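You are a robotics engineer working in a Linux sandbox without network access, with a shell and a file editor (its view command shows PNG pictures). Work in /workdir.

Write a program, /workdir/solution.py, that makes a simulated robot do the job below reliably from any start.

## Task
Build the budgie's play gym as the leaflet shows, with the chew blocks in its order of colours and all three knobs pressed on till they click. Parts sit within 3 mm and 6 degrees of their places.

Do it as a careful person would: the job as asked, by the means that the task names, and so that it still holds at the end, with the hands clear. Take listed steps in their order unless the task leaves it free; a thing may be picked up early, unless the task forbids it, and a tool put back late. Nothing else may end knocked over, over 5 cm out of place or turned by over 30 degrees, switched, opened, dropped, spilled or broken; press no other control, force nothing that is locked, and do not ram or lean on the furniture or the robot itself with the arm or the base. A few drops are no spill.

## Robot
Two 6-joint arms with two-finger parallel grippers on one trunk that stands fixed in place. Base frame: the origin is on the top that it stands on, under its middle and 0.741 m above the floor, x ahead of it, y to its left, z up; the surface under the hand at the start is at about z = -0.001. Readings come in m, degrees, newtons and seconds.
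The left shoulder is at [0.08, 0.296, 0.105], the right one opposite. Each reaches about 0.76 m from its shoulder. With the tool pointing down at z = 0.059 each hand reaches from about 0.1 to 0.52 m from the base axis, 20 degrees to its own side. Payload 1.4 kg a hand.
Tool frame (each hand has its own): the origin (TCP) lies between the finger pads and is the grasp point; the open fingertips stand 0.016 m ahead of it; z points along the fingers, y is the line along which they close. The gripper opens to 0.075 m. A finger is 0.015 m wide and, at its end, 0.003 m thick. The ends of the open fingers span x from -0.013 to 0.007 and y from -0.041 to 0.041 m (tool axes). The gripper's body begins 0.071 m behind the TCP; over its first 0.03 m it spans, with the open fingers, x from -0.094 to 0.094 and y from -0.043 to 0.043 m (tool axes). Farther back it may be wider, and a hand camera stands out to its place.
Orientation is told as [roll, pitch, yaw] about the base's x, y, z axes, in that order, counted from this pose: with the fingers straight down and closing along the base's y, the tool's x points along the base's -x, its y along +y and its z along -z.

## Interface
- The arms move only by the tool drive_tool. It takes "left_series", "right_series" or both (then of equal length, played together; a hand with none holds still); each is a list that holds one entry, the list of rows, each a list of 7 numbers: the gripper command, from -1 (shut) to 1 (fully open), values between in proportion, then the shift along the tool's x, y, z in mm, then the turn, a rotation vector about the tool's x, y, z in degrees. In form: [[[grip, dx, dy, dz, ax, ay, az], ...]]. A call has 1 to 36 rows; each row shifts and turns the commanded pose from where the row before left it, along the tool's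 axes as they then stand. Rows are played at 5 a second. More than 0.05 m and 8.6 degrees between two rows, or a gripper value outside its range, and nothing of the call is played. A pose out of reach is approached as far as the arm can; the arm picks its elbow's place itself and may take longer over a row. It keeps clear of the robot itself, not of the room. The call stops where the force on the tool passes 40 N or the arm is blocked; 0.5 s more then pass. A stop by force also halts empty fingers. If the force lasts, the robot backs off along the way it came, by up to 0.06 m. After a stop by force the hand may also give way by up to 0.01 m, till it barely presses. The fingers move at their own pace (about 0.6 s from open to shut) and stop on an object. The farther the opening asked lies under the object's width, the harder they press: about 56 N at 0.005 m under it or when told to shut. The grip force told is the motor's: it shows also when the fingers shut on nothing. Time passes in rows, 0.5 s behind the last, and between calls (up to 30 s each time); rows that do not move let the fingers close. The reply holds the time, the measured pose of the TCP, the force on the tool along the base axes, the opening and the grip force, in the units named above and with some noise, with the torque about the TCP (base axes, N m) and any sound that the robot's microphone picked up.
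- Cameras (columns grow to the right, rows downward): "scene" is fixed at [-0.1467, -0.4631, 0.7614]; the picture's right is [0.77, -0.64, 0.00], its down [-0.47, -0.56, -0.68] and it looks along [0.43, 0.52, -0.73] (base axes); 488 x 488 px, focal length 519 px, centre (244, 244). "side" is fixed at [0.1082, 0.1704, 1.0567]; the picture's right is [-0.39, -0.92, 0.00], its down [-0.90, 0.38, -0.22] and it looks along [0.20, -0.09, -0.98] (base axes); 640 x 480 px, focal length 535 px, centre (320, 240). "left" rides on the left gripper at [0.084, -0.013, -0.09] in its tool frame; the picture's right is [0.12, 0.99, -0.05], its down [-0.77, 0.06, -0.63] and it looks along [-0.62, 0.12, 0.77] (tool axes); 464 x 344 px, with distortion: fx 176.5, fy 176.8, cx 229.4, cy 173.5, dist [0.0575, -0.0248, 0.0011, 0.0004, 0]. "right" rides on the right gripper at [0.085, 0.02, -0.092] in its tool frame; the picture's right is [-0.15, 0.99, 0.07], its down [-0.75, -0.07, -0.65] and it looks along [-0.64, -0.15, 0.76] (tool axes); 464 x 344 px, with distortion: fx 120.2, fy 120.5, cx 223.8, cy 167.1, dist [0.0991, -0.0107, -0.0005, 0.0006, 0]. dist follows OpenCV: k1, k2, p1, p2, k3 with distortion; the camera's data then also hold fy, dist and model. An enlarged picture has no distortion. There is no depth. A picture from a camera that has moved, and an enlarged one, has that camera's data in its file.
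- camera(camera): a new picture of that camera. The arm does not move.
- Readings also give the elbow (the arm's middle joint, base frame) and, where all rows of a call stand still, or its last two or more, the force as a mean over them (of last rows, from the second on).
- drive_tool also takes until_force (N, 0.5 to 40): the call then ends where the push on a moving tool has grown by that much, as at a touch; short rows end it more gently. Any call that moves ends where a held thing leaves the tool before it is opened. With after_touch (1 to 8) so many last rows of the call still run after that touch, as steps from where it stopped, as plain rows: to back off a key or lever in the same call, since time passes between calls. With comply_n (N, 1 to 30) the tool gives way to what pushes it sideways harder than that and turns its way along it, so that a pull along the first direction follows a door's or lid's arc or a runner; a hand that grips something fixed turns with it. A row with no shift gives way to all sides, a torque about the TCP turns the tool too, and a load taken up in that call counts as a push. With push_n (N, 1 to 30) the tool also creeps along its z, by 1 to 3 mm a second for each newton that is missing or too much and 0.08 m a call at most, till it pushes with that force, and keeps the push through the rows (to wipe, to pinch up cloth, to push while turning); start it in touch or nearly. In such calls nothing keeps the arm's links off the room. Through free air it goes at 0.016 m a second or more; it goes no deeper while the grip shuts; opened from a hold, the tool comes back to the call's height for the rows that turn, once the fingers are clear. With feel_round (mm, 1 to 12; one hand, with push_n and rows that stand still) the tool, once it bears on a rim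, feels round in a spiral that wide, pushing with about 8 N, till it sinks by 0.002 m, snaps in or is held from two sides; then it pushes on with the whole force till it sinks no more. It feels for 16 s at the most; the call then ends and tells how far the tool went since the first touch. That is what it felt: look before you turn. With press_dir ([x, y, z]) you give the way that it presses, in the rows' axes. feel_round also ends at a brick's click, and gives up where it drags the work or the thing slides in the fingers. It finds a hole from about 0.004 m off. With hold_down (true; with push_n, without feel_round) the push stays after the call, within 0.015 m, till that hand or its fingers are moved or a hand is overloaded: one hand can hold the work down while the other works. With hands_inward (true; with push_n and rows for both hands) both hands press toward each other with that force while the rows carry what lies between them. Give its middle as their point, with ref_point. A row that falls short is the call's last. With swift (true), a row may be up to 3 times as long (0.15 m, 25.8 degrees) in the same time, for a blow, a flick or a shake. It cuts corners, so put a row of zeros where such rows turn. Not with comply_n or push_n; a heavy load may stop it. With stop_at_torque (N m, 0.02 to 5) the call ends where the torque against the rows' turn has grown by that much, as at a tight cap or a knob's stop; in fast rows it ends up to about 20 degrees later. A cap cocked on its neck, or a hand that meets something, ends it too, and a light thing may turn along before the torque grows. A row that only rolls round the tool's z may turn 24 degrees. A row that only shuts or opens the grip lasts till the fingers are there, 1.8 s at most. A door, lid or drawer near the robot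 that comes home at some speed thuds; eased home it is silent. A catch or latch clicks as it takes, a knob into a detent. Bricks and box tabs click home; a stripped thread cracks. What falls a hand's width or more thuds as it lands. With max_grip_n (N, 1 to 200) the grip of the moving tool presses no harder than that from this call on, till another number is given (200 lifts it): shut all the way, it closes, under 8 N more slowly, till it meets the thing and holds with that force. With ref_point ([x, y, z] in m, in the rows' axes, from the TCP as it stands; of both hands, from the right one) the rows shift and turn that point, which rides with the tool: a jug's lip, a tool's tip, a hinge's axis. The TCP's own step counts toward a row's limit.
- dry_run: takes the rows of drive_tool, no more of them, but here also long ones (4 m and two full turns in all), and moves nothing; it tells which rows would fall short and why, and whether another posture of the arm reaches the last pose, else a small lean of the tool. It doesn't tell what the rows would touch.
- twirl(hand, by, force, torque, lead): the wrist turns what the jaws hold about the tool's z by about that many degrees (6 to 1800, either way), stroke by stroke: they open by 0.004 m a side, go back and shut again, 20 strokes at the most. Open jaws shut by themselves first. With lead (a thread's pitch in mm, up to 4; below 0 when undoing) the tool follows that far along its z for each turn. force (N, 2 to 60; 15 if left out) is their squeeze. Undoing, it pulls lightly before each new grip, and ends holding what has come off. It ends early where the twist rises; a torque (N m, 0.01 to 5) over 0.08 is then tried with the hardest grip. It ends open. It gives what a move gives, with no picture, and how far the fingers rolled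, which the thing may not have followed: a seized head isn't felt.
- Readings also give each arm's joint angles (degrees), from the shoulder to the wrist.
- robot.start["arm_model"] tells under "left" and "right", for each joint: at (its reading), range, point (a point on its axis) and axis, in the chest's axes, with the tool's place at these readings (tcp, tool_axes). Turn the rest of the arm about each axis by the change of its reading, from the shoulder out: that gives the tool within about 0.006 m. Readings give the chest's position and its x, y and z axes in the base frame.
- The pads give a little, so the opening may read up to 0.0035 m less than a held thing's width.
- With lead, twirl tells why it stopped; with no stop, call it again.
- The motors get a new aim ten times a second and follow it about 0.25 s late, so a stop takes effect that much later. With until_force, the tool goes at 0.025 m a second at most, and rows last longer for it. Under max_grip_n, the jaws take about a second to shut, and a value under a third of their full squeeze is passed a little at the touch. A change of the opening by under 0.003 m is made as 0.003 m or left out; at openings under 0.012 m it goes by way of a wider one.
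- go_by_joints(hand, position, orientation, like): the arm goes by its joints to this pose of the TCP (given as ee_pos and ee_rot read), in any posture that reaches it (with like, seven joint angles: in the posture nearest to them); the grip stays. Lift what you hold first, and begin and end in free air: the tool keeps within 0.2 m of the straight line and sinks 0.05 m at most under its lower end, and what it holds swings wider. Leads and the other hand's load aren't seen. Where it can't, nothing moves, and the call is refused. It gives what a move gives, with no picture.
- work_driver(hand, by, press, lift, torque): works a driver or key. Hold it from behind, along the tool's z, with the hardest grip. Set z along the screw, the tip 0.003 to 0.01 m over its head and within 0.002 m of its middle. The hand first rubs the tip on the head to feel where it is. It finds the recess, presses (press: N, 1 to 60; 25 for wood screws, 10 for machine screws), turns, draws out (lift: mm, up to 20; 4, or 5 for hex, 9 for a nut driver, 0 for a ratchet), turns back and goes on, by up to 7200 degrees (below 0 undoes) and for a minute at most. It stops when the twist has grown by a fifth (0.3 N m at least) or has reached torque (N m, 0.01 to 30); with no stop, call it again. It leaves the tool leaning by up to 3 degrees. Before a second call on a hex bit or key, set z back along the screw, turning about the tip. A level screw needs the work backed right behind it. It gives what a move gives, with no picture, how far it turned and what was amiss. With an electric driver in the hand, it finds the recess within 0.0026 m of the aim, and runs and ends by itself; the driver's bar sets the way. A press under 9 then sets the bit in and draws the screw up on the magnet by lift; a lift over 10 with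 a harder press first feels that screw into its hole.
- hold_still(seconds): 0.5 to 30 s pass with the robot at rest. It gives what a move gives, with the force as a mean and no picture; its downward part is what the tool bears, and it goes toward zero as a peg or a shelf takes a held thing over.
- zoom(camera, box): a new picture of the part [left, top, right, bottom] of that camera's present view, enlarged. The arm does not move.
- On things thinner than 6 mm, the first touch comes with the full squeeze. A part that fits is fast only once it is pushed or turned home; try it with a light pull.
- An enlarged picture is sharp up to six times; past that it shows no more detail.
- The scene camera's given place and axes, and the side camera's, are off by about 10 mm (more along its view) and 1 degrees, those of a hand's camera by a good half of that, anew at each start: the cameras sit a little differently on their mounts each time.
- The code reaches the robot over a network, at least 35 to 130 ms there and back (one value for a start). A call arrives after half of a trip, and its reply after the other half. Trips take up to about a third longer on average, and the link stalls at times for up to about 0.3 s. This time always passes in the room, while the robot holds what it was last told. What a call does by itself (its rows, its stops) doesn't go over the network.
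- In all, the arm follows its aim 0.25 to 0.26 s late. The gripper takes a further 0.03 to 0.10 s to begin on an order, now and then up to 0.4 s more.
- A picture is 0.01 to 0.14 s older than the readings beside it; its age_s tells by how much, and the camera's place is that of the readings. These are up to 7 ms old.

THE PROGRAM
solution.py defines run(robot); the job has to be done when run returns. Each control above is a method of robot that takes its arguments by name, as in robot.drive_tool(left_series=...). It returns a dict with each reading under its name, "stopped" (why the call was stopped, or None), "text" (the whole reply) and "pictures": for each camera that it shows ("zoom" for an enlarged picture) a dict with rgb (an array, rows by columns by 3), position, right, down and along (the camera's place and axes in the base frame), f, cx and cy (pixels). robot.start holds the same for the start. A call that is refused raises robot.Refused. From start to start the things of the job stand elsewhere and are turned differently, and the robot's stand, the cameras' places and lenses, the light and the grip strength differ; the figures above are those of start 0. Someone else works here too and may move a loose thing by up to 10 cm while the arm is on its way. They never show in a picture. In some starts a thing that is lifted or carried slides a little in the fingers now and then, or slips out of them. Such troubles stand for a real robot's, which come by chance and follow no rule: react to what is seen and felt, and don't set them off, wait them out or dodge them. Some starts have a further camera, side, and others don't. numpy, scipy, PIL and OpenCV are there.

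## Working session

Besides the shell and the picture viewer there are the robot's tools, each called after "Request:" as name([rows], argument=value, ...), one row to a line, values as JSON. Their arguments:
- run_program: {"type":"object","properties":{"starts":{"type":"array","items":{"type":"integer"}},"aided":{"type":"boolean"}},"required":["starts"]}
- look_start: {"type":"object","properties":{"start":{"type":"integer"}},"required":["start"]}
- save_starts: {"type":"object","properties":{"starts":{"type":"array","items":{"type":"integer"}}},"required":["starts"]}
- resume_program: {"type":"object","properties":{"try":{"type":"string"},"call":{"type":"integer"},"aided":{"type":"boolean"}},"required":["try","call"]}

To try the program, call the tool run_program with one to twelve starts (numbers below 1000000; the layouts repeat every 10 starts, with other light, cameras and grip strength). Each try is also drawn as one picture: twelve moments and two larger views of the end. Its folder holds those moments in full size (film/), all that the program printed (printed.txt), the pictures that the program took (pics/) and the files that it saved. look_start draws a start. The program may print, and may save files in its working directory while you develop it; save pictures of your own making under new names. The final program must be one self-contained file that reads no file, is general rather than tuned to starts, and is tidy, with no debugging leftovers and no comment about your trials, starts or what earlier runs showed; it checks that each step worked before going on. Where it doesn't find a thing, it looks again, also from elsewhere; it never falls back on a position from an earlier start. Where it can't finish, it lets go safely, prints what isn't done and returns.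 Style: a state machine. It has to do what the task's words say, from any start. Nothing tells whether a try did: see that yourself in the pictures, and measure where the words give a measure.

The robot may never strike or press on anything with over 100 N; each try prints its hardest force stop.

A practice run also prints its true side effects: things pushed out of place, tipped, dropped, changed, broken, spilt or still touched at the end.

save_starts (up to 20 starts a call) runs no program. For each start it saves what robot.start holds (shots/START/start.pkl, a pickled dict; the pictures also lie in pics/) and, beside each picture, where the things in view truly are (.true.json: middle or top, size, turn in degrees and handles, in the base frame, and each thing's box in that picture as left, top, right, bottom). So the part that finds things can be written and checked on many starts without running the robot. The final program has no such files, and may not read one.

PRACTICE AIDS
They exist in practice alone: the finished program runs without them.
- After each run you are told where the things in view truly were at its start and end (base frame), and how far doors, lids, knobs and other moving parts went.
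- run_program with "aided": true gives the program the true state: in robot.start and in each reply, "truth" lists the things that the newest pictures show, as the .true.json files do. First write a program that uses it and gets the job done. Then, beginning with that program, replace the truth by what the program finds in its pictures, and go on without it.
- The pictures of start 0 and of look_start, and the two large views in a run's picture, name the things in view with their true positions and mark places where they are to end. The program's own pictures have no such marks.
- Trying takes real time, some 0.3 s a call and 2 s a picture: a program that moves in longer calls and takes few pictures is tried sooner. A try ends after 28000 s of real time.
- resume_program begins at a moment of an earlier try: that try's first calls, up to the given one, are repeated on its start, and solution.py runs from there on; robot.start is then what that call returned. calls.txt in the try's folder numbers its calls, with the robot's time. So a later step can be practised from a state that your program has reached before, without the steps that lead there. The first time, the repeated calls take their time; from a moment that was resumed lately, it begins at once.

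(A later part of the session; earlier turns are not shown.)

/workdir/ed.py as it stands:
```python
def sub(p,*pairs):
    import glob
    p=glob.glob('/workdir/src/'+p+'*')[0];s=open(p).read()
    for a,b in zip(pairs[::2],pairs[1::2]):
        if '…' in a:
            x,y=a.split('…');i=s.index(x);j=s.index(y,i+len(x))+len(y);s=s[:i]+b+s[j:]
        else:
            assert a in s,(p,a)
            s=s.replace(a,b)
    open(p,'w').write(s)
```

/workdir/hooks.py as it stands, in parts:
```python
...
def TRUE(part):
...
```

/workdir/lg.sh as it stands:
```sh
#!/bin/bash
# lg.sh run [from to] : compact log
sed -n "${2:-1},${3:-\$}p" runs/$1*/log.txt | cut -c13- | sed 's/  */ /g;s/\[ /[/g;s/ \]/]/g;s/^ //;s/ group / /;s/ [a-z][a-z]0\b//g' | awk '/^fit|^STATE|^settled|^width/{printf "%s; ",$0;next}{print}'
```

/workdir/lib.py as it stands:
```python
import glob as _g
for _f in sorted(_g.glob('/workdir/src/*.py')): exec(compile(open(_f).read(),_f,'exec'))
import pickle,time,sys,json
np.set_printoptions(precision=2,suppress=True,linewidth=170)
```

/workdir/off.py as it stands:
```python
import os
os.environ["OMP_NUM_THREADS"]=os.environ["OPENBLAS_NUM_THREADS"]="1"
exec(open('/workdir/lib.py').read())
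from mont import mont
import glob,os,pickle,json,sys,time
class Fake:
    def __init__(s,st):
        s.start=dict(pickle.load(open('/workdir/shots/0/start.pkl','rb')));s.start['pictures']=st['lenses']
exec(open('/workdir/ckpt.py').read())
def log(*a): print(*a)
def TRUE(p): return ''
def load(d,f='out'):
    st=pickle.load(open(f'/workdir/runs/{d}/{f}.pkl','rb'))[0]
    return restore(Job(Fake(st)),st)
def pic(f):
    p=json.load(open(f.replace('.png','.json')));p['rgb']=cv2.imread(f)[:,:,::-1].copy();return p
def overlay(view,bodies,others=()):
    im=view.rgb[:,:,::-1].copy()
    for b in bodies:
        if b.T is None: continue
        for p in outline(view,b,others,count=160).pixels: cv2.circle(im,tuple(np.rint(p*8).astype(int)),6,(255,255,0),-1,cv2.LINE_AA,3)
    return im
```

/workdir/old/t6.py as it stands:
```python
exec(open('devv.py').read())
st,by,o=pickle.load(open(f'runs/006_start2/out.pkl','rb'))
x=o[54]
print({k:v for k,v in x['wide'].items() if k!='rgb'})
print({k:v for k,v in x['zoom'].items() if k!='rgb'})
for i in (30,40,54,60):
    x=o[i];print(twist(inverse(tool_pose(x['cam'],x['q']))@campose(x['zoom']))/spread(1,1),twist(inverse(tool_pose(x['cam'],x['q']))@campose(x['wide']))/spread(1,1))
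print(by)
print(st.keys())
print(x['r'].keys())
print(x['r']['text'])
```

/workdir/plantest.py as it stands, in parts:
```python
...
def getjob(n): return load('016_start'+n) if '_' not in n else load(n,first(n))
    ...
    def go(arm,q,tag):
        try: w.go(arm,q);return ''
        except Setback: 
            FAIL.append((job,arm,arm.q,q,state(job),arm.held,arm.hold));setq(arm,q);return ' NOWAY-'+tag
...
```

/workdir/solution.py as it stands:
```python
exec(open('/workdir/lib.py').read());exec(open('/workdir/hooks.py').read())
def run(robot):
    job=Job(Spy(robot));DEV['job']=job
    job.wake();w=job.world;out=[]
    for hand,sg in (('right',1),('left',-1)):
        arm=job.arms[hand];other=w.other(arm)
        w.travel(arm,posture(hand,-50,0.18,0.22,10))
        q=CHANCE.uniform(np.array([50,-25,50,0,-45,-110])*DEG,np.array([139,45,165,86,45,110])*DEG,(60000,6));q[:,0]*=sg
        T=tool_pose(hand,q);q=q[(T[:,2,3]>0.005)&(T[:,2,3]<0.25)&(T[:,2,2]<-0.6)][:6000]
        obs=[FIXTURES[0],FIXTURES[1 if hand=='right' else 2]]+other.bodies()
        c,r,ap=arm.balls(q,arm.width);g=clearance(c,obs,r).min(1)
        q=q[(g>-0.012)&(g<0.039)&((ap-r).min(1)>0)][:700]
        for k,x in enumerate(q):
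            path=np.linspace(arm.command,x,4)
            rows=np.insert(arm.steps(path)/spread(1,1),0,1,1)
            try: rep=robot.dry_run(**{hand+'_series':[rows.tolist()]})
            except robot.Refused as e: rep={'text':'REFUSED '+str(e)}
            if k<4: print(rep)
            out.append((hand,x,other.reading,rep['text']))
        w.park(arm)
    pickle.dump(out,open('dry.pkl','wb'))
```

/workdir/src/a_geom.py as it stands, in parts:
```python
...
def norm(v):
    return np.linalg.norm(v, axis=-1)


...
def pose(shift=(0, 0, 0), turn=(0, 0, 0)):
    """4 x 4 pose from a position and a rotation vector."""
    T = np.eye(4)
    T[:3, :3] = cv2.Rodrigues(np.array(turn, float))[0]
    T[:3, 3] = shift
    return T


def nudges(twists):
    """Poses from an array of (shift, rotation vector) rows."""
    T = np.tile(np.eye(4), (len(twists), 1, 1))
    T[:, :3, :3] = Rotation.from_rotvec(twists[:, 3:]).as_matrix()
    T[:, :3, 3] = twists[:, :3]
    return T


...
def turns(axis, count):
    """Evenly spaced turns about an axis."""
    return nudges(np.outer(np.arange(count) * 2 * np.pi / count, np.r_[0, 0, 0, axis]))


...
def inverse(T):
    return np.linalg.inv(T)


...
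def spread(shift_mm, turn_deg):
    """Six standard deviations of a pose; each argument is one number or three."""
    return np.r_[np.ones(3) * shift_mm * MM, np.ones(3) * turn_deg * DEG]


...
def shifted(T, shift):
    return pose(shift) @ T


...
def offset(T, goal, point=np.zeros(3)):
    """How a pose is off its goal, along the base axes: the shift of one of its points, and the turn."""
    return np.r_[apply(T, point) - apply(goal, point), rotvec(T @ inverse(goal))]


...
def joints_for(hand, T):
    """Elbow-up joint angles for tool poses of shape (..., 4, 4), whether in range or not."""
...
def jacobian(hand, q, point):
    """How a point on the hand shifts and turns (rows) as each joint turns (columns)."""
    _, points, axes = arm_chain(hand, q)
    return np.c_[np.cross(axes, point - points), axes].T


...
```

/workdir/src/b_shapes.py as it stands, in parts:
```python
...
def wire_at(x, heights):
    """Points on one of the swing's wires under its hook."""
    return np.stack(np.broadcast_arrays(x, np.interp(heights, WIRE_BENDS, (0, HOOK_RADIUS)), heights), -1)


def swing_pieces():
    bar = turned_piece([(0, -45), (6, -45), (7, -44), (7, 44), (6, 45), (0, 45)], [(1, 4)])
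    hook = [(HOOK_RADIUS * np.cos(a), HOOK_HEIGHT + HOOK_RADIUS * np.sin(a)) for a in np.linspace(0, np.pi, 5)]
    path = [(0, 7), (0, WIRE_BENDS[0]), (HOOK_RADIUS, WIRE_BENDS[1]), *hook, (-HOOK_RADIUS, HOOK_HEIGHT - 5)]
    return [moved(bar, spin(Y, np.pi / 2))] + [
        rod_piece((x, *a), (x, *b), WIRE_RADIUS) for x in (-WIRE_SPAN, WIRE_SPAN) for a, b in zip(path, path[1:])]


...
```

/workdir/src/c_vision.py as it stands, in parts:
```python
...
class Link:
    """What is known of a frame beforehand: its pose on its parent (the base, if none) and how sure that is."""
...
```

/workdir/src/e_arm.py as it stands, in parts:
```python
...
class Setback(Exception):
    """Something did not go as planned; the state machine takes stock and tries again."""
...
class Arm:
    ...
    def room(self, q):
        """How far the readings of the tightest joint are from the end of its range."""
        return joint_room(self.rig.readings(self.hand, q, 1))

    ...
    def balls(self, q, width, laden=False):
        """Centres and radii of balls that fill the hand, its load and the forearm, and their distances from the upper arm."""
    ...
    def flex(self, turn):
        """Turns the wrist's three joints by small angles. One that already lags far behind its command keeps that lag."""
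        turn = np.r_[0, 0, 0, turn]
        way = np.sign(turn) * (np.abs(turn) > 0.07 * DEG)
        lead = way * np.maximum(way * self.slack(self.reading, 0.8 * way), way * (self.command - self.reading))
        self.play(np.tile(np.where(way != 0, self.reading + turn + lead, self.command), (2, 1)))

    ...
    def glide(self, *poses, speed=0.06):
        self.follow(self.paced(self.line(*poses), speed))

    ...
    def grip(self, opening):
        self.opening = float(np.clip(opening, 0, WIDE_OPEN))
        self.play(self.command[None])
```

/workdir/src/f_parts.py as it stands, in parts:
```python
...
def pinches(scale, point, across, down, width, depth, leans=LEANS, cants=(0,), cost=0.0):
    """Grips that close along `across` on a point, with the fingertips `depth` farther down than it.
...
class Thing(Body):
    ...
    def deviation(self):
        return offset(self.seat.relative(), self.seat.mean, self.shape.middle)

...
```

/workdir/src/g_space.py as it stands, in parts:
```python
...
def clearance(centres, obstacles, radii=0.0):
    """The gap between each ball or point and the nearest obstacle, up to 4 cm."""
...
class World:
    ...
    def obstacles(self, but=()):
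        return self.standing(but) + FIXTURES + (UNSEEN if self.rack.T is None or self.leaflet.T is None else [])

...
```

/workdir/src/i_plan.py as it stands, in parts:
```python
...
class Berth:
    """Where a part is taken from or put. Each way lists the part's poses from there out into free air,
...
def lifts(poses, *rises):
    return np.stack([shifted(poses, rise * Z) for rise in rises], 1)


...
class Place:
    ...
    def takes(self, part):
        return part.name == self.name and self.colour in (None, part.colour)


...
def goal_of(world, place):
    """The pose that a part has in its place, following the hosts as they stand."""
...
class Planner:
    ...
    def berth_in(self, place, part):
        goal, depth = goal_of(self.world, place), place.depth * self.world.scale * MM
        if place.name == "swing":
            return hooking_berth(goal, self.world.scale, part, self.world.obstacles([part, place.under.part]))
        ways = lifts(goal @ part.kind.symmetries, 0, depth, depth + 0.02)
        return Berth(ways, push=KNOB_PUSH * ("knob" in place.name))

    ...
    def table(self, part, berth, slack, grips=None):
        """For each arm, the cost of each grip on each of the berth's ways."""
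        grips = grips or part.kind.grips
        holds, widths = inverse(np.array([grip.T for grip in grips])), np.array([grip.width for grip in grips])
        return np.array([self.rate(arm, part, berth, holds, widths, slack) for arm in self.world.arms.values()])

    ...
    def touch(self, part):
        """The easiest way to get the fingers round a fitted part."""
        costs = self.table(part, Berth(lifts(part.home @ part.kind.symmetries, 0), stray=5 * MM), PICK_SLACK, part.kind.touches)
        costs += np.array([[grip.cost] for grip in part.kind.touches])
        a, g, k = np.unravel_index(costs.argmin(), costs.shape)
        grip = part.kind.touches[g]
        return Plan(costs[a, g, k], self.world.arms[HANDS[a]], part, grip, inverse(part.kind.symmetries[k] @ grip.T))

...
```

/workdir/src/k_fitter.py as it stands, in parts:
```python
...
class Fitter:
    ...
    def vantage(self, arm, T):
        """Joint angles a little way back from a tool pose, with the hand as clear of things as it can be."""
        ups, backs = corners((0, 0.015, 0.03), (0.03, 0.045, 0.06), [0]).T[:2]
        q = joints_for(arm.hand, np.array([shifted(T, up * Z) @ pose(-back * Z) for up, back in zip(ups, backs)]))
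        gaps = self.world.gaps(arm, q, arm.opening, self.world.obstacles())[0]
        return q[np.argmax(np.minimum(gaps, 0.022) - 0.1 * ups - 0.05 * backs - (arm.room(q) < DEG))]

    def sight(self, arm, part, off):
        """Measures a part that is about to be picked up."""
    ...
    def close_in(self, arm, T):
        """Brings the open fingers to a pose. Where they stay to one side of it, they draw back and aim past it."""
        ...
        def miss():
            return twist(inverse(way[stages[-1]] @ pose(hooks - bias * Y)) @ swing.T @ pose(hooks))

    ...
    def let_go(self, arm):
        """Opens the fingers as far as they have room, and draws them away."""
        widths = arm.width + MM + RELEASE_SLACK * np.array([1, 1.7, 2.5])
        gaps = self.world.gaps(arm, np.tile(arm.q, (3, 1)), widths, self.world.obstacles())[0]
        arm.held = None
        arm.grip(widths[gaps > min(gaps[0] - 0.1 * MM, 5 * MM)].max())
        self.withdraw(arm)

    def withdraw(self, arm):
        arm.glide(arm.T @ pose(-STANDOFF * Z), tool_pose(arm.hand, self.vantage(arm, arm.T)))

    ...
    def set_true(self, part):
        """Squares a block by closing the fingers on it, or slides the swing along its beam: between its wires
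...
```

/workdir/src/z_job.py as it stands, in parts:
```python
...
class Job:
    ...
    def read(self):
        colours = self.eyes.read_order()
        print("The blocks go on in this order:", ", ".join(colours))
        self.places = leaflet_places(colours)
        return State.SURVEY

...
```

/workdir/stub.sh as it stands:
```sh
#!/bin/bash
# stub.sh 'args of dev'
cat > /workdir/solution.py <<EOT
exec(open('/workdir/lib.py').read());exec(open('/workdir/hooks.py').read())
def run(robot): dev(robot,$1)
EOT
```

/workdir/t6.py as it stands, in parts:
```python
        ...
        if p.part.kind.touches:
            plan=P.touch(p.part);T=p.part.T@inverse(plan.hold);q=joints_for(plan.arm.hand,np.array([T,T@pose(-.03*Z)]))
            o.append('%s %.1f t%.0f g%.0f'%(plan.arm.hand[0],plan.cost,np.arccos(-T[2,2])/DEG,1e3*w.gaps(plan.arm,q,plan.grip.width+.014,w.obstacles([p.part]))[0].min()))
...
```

```bash
cd /workdir && cat > t7.py <<'E'
__name__='x';exec(open('plantest.py').read())
for n in range(150,160):
    job=getjob('031_start%d'%n);w=job.world;P=job.planner
    for p in job.places:
        p.part=part=[x for x in w.parts if p.takes(x) and x.base is not w.board][0];part.T=goal_of(w,p);part.base=w.board;part.seat=Link(part,SNUG,w.board)
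    print(n,'swing at',part.T[:2,3]*1e3,'board +y heading %.0f'%(np.arctan2(part.T[1,1],part.T[0,1])/DEG))
    rows=[]
    for arm in w.arms.values():
      for g in part.kind.touches:
        T=part.T@g.T;q=joints_for(arm.hand,np.array([T,T@pose(-.03*Z)]));room=arm.room(q).min()/DEG
        c,r,ap=arm.balls(q,g.width+.014)
        gs={b.name:clearance(c,[b],r).min() for b in w.obstacles()};k=min(gs,key=gs.get)
        rows.append((min(room,10)+1e3*min(gs[k],.01),'   %s z%.0f dir%s up%.1f room%.0f q%s %s %.0f'%(arm.hand[0],64-7*g.cost,g.T[1:3,2],g.T[2,0],room,(q[0]/DEG).round(),k,gs[k]*1e3)))
    for r in sorted(rows)[::-1][:2]: print(r[1])
E
python3 t7.py
```

```text
150 swing at [359.  104.6] board +y heading -84
   r z45 dir[-1.  -0.3] up-1.0 room31 q[ 38.  17. 106.  -7. -54. -22.] beam 4
   r z51 dir[-1.  -0.3] up-1.0 room31 q[ 38.  16. 106.  -5. -55. -22.] beam 3
151 swing at [ 415.2 -189.7] board +y heading 20
   r z53 dir[ 0.9 -0.5] up-0.9 room41 q[ 16. -18. 134.   2.  -3.  -2.] beam -4
   r z61 dir[ 0.8 -0.6] up-0.8 room53 q[ 16. -13. 122.  18.  -3.  -2.] beam -5
152 swing at [319.   59.4] board +y heading -32
   l z53 dir[ 0.9 -0.5] up-0.9 room38 q[-49. -22. 137.   4. -15.  -8.] beam -5
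   l z61 dir[ 0.8 -0.6] up-0.8 room50 q[-47. -16. 125.  19. -12.  -9.] beam -5
153 swing at [410.7 117.2] board +y heading -17
   r z50 dir[ 0.9 -0.5] up0.9 room9 q[  67.   56.   42.   71.   59. -102.] rung 3
   r z56 dir[ 0.9 -0.5] up0.9 room7 q[  67.   56.   40.   72.   59. -103.] swing 2
154 swing at [422.  203.7] board +y heading -25
   l z59 dir[ 0.9 -0.5] up-0.9 room44 q[-10. -16. 130.   5.  13.   7.] beam -5
   l z44 dir[ 0.7 -0.7] up-0.7 room57 q[-12.  -8. 116.  28.   9.   9.] beam -5
155 swing at [255.1  41.3] board +y heading -103
   l z41 dir[ 0.7 -0.7] up0.7 room11 q[ -26.   -5.  126.   46.   44. -108.] swing 6
   r z45 dir[-1.  -0.3] up-1.0 room26 q[ 50. -15. 146. -24. -26.  -8.] swing 4
156 swing at [ 396.4 -151.8] board +y heading -7
   r z45 dir[ 1.  -0.3] up-1.0 room32 q[ 41. -15. 141. -14.  46.  16.] ladder side -5
   l z59 dir[ 0.9 -0.5] up-0.9 room38 q[-63.  39.  60.  35. -47. -35.] beam -5
157 swing at [404.1 118.6] board +y heading -13
   r z41 dir[ 0.7 -0.7] up0.7 room4 q[  67.   54.   40.   76.   44. -104.] swing 7
   r z50 dir[ 0.9 -0.5] up0.9 room11 q[  68.   50.   55.   60.   59. -108.] rung 1
158 swing at [444.5 148.9] board +y heading -19
   l z44 dir[ 0.7 -0.7] up-0.7 room56 q[-22.   0. 109.  26.  -2.  -2.] beam -5
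   l z61 dir[ 0.8 -0.6] up-0.8 room61 q[-22.  -4. 114.  17.  -2.  -2.] beam -6
159 swing at [ 305.9 -173.6] board +y heading -84
   r z41 dir[-0.7 -0.7] up0.7 room5 q[ -6.   3. 115.  73. -44.  73.] swing 4
   r z47 dir[-0.7 -0.7] up0.7 room3 q[ -6.   3. 114.  75. -44.  72.] swing 5
```

```bash
cd /workdir && python3 - <<'E'
from ed import sub
sub('b','def wire_at(…def swing_pieces():','def swing_pieces():','(0, WIRE_BENDS[0]), (HOOK_RADIUS, WIRE_BENDS[1]), *hook','(0, 43), (HOOK_RADIUS, 63), *hook',
'WIRE_SPAN, WIRE_BENDS = 86, 87, 9.4, 1.4, 39, (43, 63)','WIRE_SPAN = 86, 87, 9.4, 1.4, 39')
sub('f','''            pinches(s, wire_at(0, z)…58, 64)])}''','''            pinches(s, (0, 0, HOOK_SEAT), way * Y, -Z, 15, 12, cants=(-30, -15, 0, 15, 30)) for way in ways])}''')
sub('i','''    def touch(self, part):
        """The easiest way to get the fingers round a fitted part."""
        costs = self.table(part, Berth(lifts(part.home @ part''','''    def touch(self, part, T):
        """The easiest way to get the fingers round a fitted part, were it at the pose T."""
        costs = self.table(part, Berth(lifts(T @ part''')
sub('e','    def paced(self','''    def correct(self, T, miss, weights):
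        """Undoes with the wrist a small miss of a frame T that rides on the hand, told along that frame's axes."""
        J = np.kron(np.eye(2), T[:3, :3].T) @ jacobian(self.hand, self.q, T[:3, 3])
        self.flex(np.linalg.lstsq(J[:, 3:] * weights[:, None], -miss * weights, rcond=0.15)[0])

    def paced(self''')
sub('k','    def set_true(self, part):…        arm.grip(opening)\n        self.withdraw(arm)\n','''    def reach_for(self, part, shift=0 * X):
        """Takes open fingers near a fitted part and measures it. Returns the plan to touch it."""
        plan = self.planner.touch(part, part.home @ pose(shift))
        log('  touch',plan.cost,plan.arm.hand)
        if plan.cost > 14:
            raise Setback(f"there is no room to set the {part.name} true")
        plan.arm.opening = plan.grip.width + PICK_SLACK + 4 * MM
        self.world.go(plan.arm, self.vantage(plan.arm, part.home @ pose(shift) @ inverse(plan.hold)))
        self.sight(plan.arm, part, 5)
        return plan

    def square(self, block):
        """Turns a block square to the board by closing the fingers on it."""
        plan = self.reach_for(block)
        arm, to_tool = plan.arm, inverse(plan.hold)
        arm.glide(block.home @ to_tool @ pose(-STANDOFF * Z), block.home @ to_tool)
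        self.sight(arm, block, 1.5)
        self.close_in(arm, block.home @ to_tool)
        arm.grip(plan.grip.width - 3 * MM)
        self.let_go(arm)

    def centre(self, swing):
        """Slides the swing to the beam's middle: the fingers straddle the beam between the hooks and push one along."""
        way = -np.sign(swing.deviation[0]) * X
        plan = self.reach_for(swing, 0.02 * way)
        arm, opening = plan.arm, plan.arm.opening
        stations = nudges(np.outer(np.arange(0, 0.04, 0.5 * MM), np.r_[way, 0, 0, 0])) @ inverse(plan.hold)
        centres, radii, _ = arm.balls(joints_for(arm.hand, swing.T @ stations), plan.grip.width)
        to_tool = stations[np.argmax(clearance(centres, [swing], radii).min(1) < 4 * MM)]
        arm.glide(swing.T @ to_tool @ pose(-STANDOFF * Z), swing.T @ to_tool)
        self.sight(arm, swing, 1.5)
        self.close_in(arm, swing.T @ to_tool)
        arm.grip(plan.grip.width)
        for _ in range(8):
            self.sight(arm, swing, 0)
            log('  centring',swing.deviation/spread(1,1),offset(arm.T,swing.T@to_tool)/spread(1,1),TRUE(swing))
            if swing.deviation[:3] @ way > -0.7 * MM:
                break
            arm.correct(shifted(swing.T, arm.T[:3, 3] - swing.T[:3, 3]), np.clip(swing.deviation, -3 * MM, 3 * MM) * np.eye(6)[0], HOOK_WEIGHTS)
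        arm.grip(opening)
        self.withdraw(arm)
''',
'''                if norm(miss() * weights) > tolerance:…rcond=0.15)[0])
''','''                if norm(miss() * HOOK_WEIGHTS) > tolerance:
                    arm.correct(swing.T @ pose(hooks), miss(), HOOK_WEIGHTS)
''','norm(miss() * weights) < 1.5','norm(miss() * HOOK_WEIGHTS) < 1.5',
'way, weights = self.planner.berth_in(place, swing).ways[number], np.array([1, 1, 0.3, 0.01, 0.04, 0.04])','way = self.planner.berth_in(place, swing).ways[number]',
'WIGGLE = turns(Z, 6)[:, :3, 0]\n','WIGGLE = turns(Z, 6)[:, :3, 0]\nHOOK_WEIGHTS = np.array([1, 1, 0.3, 0.01, 0.04, 0.04])\n')
sub('z','        self.fitter.set_true(self.trued[-1])\n','        (self.fitter.centre if self.trued[-1].name == "swing" else self.fitter.square)(self.trued[-1])\n')
E
sed -i 's/plan=P.touch(p.part);T=p.part.T@/H=p.part.T@pose(X*0.02*(p.name=="swing")*int(sys.argv[1]));plan=P.touch(p.part,H);T=H@/; s/print(n,.*/print(n,o[-1],(inverse(w.board.T)@T)[:3,2],(inverse(w.board.T)@T)[:3,0])/' t6.py; python3 t6.py 1; python3 t6.py -1
```

```text
150 r 4.7 t31 g9 [-0.2 -0.5 -0.9] [ 1.  -0.1 -0.2]
151 r 3.3 t18 g8 [ 0.2  0.3 -1. ] [-1.   0.  -0.2]
152 l 3.4 t25 g8 [ 0.3  0.2 -0.9] [-0.9  0.1 -0.3]
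153 l 3.6 t25 g9 [ 0.3  0.2 -0.9] [-0.9  0.1 -0.3]
154 l 3.4 t15 g9 [ 0.   0.3 -1. ] [1. 0. 0.]
155 r 3.3 t15 g9 [-0.  -0.3 -1. ] [1. 0. 0.]
156 r 3.1 t18 g9 [-0.2  0.3 -1. ] [ 1.   0.  -0.2]
157 l 3.4 t25 g9 [ 0.3  0.2 -0.9] [-0.9  0.1 -0.3]
158 l 4.4 t31 g9 [ 0.2  0.5 -0.9] [-1.   0.1 -0.2]
159 l 4.9 t31 g9 [-0.2  0.5 -0.9] [ 1.   0.1 -0.2]
150 l 3.0 t25 g9 [-0.3  0.2 -0.9] [ 0.9  0.1 -0.3]
151 r 3.3 t15 g9 [ 0.   0.3 -1. ] [-1.  0.  0.]
152 r 3.0 t33 g8 [-0.5  0.2 -0.8] [ 0.9  0.1 -0.5]
153 l 4.3 t31 g9 [ 0.2  0.5 -0.9] [-1.   0.1 -0.2]
154 l 3.3 t25 g9 [-0.3  0.2 -0.9] [ 0.9  0.1 -0.3]
155 l 2.6 t25 g8 [-0.3  0.2 -0.9] [ 0.9  0.1 -0.3]
156 r 2.6 t25 g9 [-0.3  0.2 -0.9] [ 0.9  0.1 -0.3]
157 l 3.6 t18 g9 [ 0.2  0.3 -1. ] [-1.   0.  -0.2]
158 l 4.4 t30 g9 [ 0.   0.5 -0.9] [-1. -0.  0.]
159 r 2.7 t20 g8 [-0.3  0.  -0.9] [ 0.9 -0.  -0.3]
```

```bash
cd /workdir && ./stub.sh "('031',{153:1192,154:771})"; sed -n 1,20p /dev/null
```

```text
(no output)
```

Request:
resume_program(try="031_start153", call=1192, aided=true)

```text
start 153: the program ran to its end; ended at 1381 s after 183 calls; force stops 0; side effects: none; picture: runs/033_start153/film.png
truly, at the start (base frame, m): play gym board middle [0.349, 0.093, 0.007], turned -106.0 degrees; swing post middle [0.55, 0.273, 0.099], turned -58.0 degrees; swing post middle [0.567, 0.334, 0.099], turned 131.0 degrees; top beam middle [0.329, 0.441, -0.003], turned 154.0 degrees; yellow swing middle [0.379, -0.319, 0.001], turned -123.0 degrees; ladder side middle [0.511, 0.35, 0.048], turned 75.0 degrees; ladder side middle [0.46, 0.364, 0.048], turned 75.0 degrees; ladder rung middle [0.161, 0.037, -0.002], turned -90.0 degrees; ladder rung middle [0.293, -0.122, -0.002], turned -106.0 degrees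; ladder rung middle [0.287, -0.186, -0.002], turned -93.0 degrees; chew post middle [0.584, 0.396, 0.059], turned 7.0 degrees; blue chew block middle [0.181, 0.112, 0.0], turned 104.0 degrees; orange chew block middle [0.24, -0.318, 0.0], turned 58.0 degrees; green chew block middle [0.299, -0.253, 0.0], turned -96.0 degrees; pink chew block middle [0.49, 0.062, 0.0], turned -105.0 degrees; treat cup middle [0.514, 0.152, 0.009], turned 24.0 degrees
truly, at the end (base frame, m): play gym board middle [0.349, 0.093, 0.007], turned -106.0 degrees; swing post middle [0.442, 0.193, 0.103], turned -73.0 degrees; swing post middle [0.401, 0.05, 0.103], turned 105.0 degrees; top beam middle [0.421, 0.122, 0.188], turned 74.0 degrees; yellow swing middle [0.421, 0.12, 0.144], turned -107.0 degrees; ladder side middle [0.3, 0.168, 0.054], turned -106.0 degrees; ladder side middle [0.361, 0.15, 0.054], turned -106.0 degrees; ladder rung middle [0.321, 0.121, 0.092], turned -107.0 degrees; ladder rung middle [0.342, 0.195, 0.041], turned -106.0 degrees; ladder rung middle [0.331, 0.158, 0.067], turned -107.0 degrees; chew post middle [0.365, -0.022, 0.063], turned -24.0 degrees; blue chew block middle [0.365, -0.023, 0.047], turned 165.0 degrees; orange chew block middle [0.365, -0.023, 0.066], turned 75.0 degrees; green chew block middle [0.365, -0.022, 0.085], turned -16.0 degrees; pink chew block middle [0.364, -0.022, 0.104], turned -107.0 degrees; treat cup middle [0.278, 0.012, 0.028], turned 22.0 degrees
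The play gym is built.
```

```bash
cd /workdir; ./lg.sh 033_start153 | sed 's/bo[0-9]* si.* be/be/' | cut -c1-200
```

```text
STATE CHOOSE ck1192; STATE INSPECT ; fit 1 be84 cu98 kn97 sw72; STATE SET_TRUE ; touch 4.292958171006941 left
fit 5 be84 cu96 kn91 sw70; moved [-1.43 -0.58 -1.36 0.06 -0.42 -0.06]
fit 6 be80 cu93 kn91 sw68; moved [0.84 1.82 -0.1 -0.21 -0.15 0.21]
fit 7 be75 cu92 kn91 sw71; moved [0.34 0.32 1.02 0.09 0.05 0.16]
centring [4.25 0.41 1.01 0.96 0.01 0.08] [0.14 -0.38 -0.79 0.03 -0.16 0.18] T[1. -1. -0.] 1
fit 8 be80 cu94 kn91 sw70; moved [0.02 0.55 -0.27 -0. -0.04 0.05]
centring [3.99 0.46 1.03 1.04 0.02 0.13] [0.52 2.21 -0.25 0.84 -0.39 0.61] T[1. -1. -0.] 1
fit 9 be78 cu91 kn91 sw69; moved [0.53 2.43 0.35 0.05 -0.05 0.14]
centring [1.59 0.33 1.2 1.02 0.11 0.26] [0.25 2.27 0.4 1.46 -0.63 0.88] T[0. -0. -0.] 1
fit 10 be77 cu95 kn91 sw70; moved [0.04 1.18 -0.24 0.21 0.64 0.12]
centring [0.35 -0.07 1.23 0.33 0.08 0.38] [-0.09 2.32 1. 1.52 -1.51 0.93] T[0. -1. -1.] 1
STATE INSPECT ; fit 11 be82 cu98 kn98 sw66; STATE SET_TRUE ; touch 4.28815111141068 left
fit 15 be84 cu96 kn91 sw72; moved [1.4 -2.56 -0.53 0.32 -0.39 -0.63]
fit 16 be82 cu94 kn90 sw69; moved [1.15 1.74 -0.29 -0.19 -0.01 0.35]
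fit 17 be77 cu94 kn91 sw72; moved [-0. 0. 0.97 -0.03 0.04 -0.]
centring [2.75 0.72 1.03 1.2 -0.04 0.12] [0.4 -0.25 -1.38 0.06 -0. -0.01] T[-0. -1. -0.] 1
fit 18 be78 cu94 kn92 sw72; moved [-0.22 0.72 -0.18 0.13 -0.06 0.06]
centring [2.76 0.66 1.04 1.26 -0.02 0.12] [0.5 1.83 0.49 0.32 -0.32 0.12] T[0. -1. -0.] 1
fit 19 be77 cu92 kn92 sw71; moved [-0.09 2.5 0.29 0.65 1.72 -0.11]
centring [0.5 -0.37 1.19 -0.6 0.13 -0.01] [-0.04 2.57 1.01 0.41 -2.46 0.7] T[0. -0. -0.] 0
STATE INSPECT ; fit 20 be82 cu98 kn97 sw78; STATE SET_TRUE ; touch 4.278910356933395 left
fit 24 be86 cu97 kn91 sw71; moved [2.22 -2.64 -0.47 -0.02 -0.41 -0.42]
fit 25 be80 cu94 kn91 sw69; moved [0.53 1.74 -0.8 -0.11 0.05 0.31]
fit 26 be80 cu94 kn92 sw72; moved [0.28 0.27 0.65 -0.03 -0.05 0.03]
centring [1.76 -0.34 1.05 0.09 -0.03 -0.19] [0.05 -0.95 -2.63 0.38 0.25 -0.38] T[1. -0. -0.] 0
fit 27 be79 cu94 kn92 sw72; moved [0.17 0.27 0.34 0.13 0.04 -0.]
centring [1.77 -0.28 1.05 -0.01 -0.03 -0.22] [0.62 1.66 -2.47 0.61 -0.06 0.07] T[1. -0. -0.] 0
fit 28 be78 cu94 kn92 sw74; moved [0.13 0.7 -0.08 0.02 -0.07 0.05]
centring [1.3 -0.28 1.08 0.02 -0. -0.22] [1.04 2.2 -2.44 0.84 -0.3 0.25] T[1. -1. -0.] 0
fit 29 be78 cu92 kn92 sw71; moved [0.08 1.03 0.1 0.22 0.64 0.02]
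centring [0.07 -0.41 1.13 -0.67 -0. -0.18] [0.69 2.15 -2.06 0.93 -1.17 0.4] T[0. -1. -0.] 0
STATE INSPECT ; fit 30 beam 0.2/0 knob 0.0/0 knob 0.1/0 wing 0.5/0
```

```bash
cd /workdir && ls && wc -l src/*.py && cat stub.sh && cat hooks.py | head -150
```

```text
boardfits.pkl
boardfits2.pkl
ckpt.py
cmp.py
colstat.py
dev0.py
dev1.py
dev_resume.py
devv.py
diag.py
dry2.pkl
e1.py
ed.py
fail.pkl
finit.pkl
fl.sh
hooks.py
judge.py
kin.pkl
lg.sh
lib.py
m.sh
mont.py
o1
o2
off.py
old
p1.txt
p2.txt
pc.py
pics
plantest.py
pt.sh
raw.py
runs
seg.sh
settled.py
shares.py
shots
solution.py
src
start0
stub.sh
t1.py
t2.py
t3.py
t4.py
t5.py
t6.py
t7.py
v
views.pkl
   210 src/a_geom.py
   243 src/b_shapes.py
   324 src/c_vision.py
    79 src/d_rig.py
   183 src/e_arm.py
   117 src/f_parts.py
   158 src/g_space.py
   280 src/h_eyes.py
   213 src/i_plan.py
   116 src/j_gauge.py
   355 src/k_fitter.py
   230 src/z_job.py
  2508 total
#!/bin/bash
# stub.sh 'args of dev'
cat > /workdir/solution.py <<EOT
exec(open('/workdir/lib.py').read());exec(open('/workdir/hooks.py').read())
def run(robot): dev(robot,$1)
EOT
import os
T0=time.time();LOG=[];NF=[0]
os.makedirs('fits',exist_ok=True)
def overlay(view,bodies,others=(),fit=None):
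    im=view.rgb[:,:,::-1].copy()
    for b in bodies:
        if b.T is None: continue
        l=outline(view,b,others,count=160)
        for p in l.pixels: cv2.circle(im,tuple(np.rint(p*8).astype(int)),6,(255,255,0),-1,cv2.LINE_AA,3)
    return im
_fit=Fit.__init__
def fit_init(self,pairs,links,others=(),*a,**k):
    _fit(self,pairs,links,others,*a,**k)
    who=sys._getframe(1).f_code.co_name
    if who in('take_in_rack','take_in_leaflet'): return
    NF[0]+=1
    views=list(dict.fromkeys(v for v,b in pairs));bodies=list(dict.fromkeys(b for v,b in pairs))
    txt=' '.join('%s%.0f'%(b.name.split()[-1][:2],100*self.share(b)) for b in bodies)
    if who=='identify' and self.share(bodies[0])<0.45: return
    log('  fit',NF[0],who,txt)
    for i,v in enumerate(views):
        im=overlay(v,[b for vv,b in pairs if vv is v],others)
        cv2.putText(im,'%d %s'%(NF[0],txt),(3,14),0,.45,(0,255,255),1)
        cv2.imwrite('fits/%04d_%d.jpg'%(NF[0],i),im,[cv2.IMWRITE_JPEG_QUALITY,88])
Fit.__init__=fit_init
LF=open('log.txt','w');CLK=[0,0]
FF=open('follow.txt','w')
def log(*a):
    if a[0] is None: return print(a[1],*['%.3f'%x for x in a[2:]],file=FF,flush=True)
    print('%4d %6.1f'%(CLK[1],CLK[0]),*a,file=LF,flush=True)
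class Spy:
    def __init__(s,robot,side=True):
        s._r=robot;s.start=dict(robot.start);s.Refused=robot.Refused
        if not side: s.start['pictures']={k:v for k,v in s.start['pictures'].items() if k!='side'}
        s.truth=robot.start.get('truth')
    def __getattr__(s,n):
        def f(**k):
            r=getattr(s._r,n)(**k);CLK[1]+=1;CLK[0]=r.get('clock',CLK[0])
            if r.get('truth'): DEV['truth']=r['truth'];jumps(r['truth'])
            if 'heard' in r['text']: log('SOUND',r.get('heard'))
            if r.get('stopped'): log('STOPPED',r['stopped'])
            return r
        return f
exec(open('/workdir/ckpt.py').read())
def CHECKPOINT(job,st):
    if st is State.CHOOSE:
        pickle.dump((state(job),DEV.get('truth'),CLK),open('ck%d.pkl'%CLK[1],'wb'));return 'ck%d'%CLK[1]
    return ''
NM={'play gym board':'board','top beam':'beam','yellow swing':'swing','ladder rung':'rung','treat cup':'cup'}
DEV={}
def TRUE(part):
    tr=DEV.get('truth');w=DEV['job'].world
    if not tr: return ''
    tb=[t for t in tr if t['name']=='play gym board']
    if not tb: return ''
    B=pose(tb[0]['centre'],Z*tb[0]['yaw']*DEG)@pose(-15*w.scale*MM*Z)
    mine=apply(inverse(w.board.T),part.middle)
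    c=[(apply(inverse(B),t['centre'])-mine,t['tilt']) for t in tr if NM.get(t['name'],t['name'])==part.name or t['name']=='%s chew %s'%(part.colour,part.name)]
    if not c: return ''
    e,tilt=min(c,key=lambda e:norm(e[0]))
    return 'T%s %s'%((w.board.T[:3,:3]@e*1e3).round(0),tilt)

def dev(robot,src=None,side=None):
    n=int(os.getcwd().split('start')[-1])
    if src:
        st,_,clk=pickle.load(open('/workdir/runs/%s_start%d/%s.pkl'%(src[0],n,src[1] if isinstance(src[1],str) else 'ck%d'%src[1][n]),'rb'))
        CLK[1]=clk[1]
        spy=Spy(robot);spy.start['pictures']=st['lenses']
        DEV['job']=job=restore(Job(spy),st);job.run(State.CHOOSE)
    else:
        DEV['job']=job=Job(Spy(robot,side=n%3==0 if side is None else side));job.run()

KN={}
def jumps(tr):
    job=DEV.get('job')
    if not job or not job.plan: return
    for t in tr:
        c=np.array(t['centre'])
        same=[p for p in job.world.things if NM.get(t['name'],t['name'])==p.name or t['name']=='%s chew %s'%(p.colour,p.name)]
        if not same or any(a.held in same for a in job.arms.values()): continue
        d=min([norm(p.middle-c) for p in same if p.T is not None]+[1])
        k=KN.setdefault(t['name'],[])
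        if d>0.014 and min([norm(c-x) for x in k]+[1])>0.01:
            log('MOVED',t['name'],c*1e3,t['tilt'],'by %.0f'%(d*1e3));k.append(c)
```

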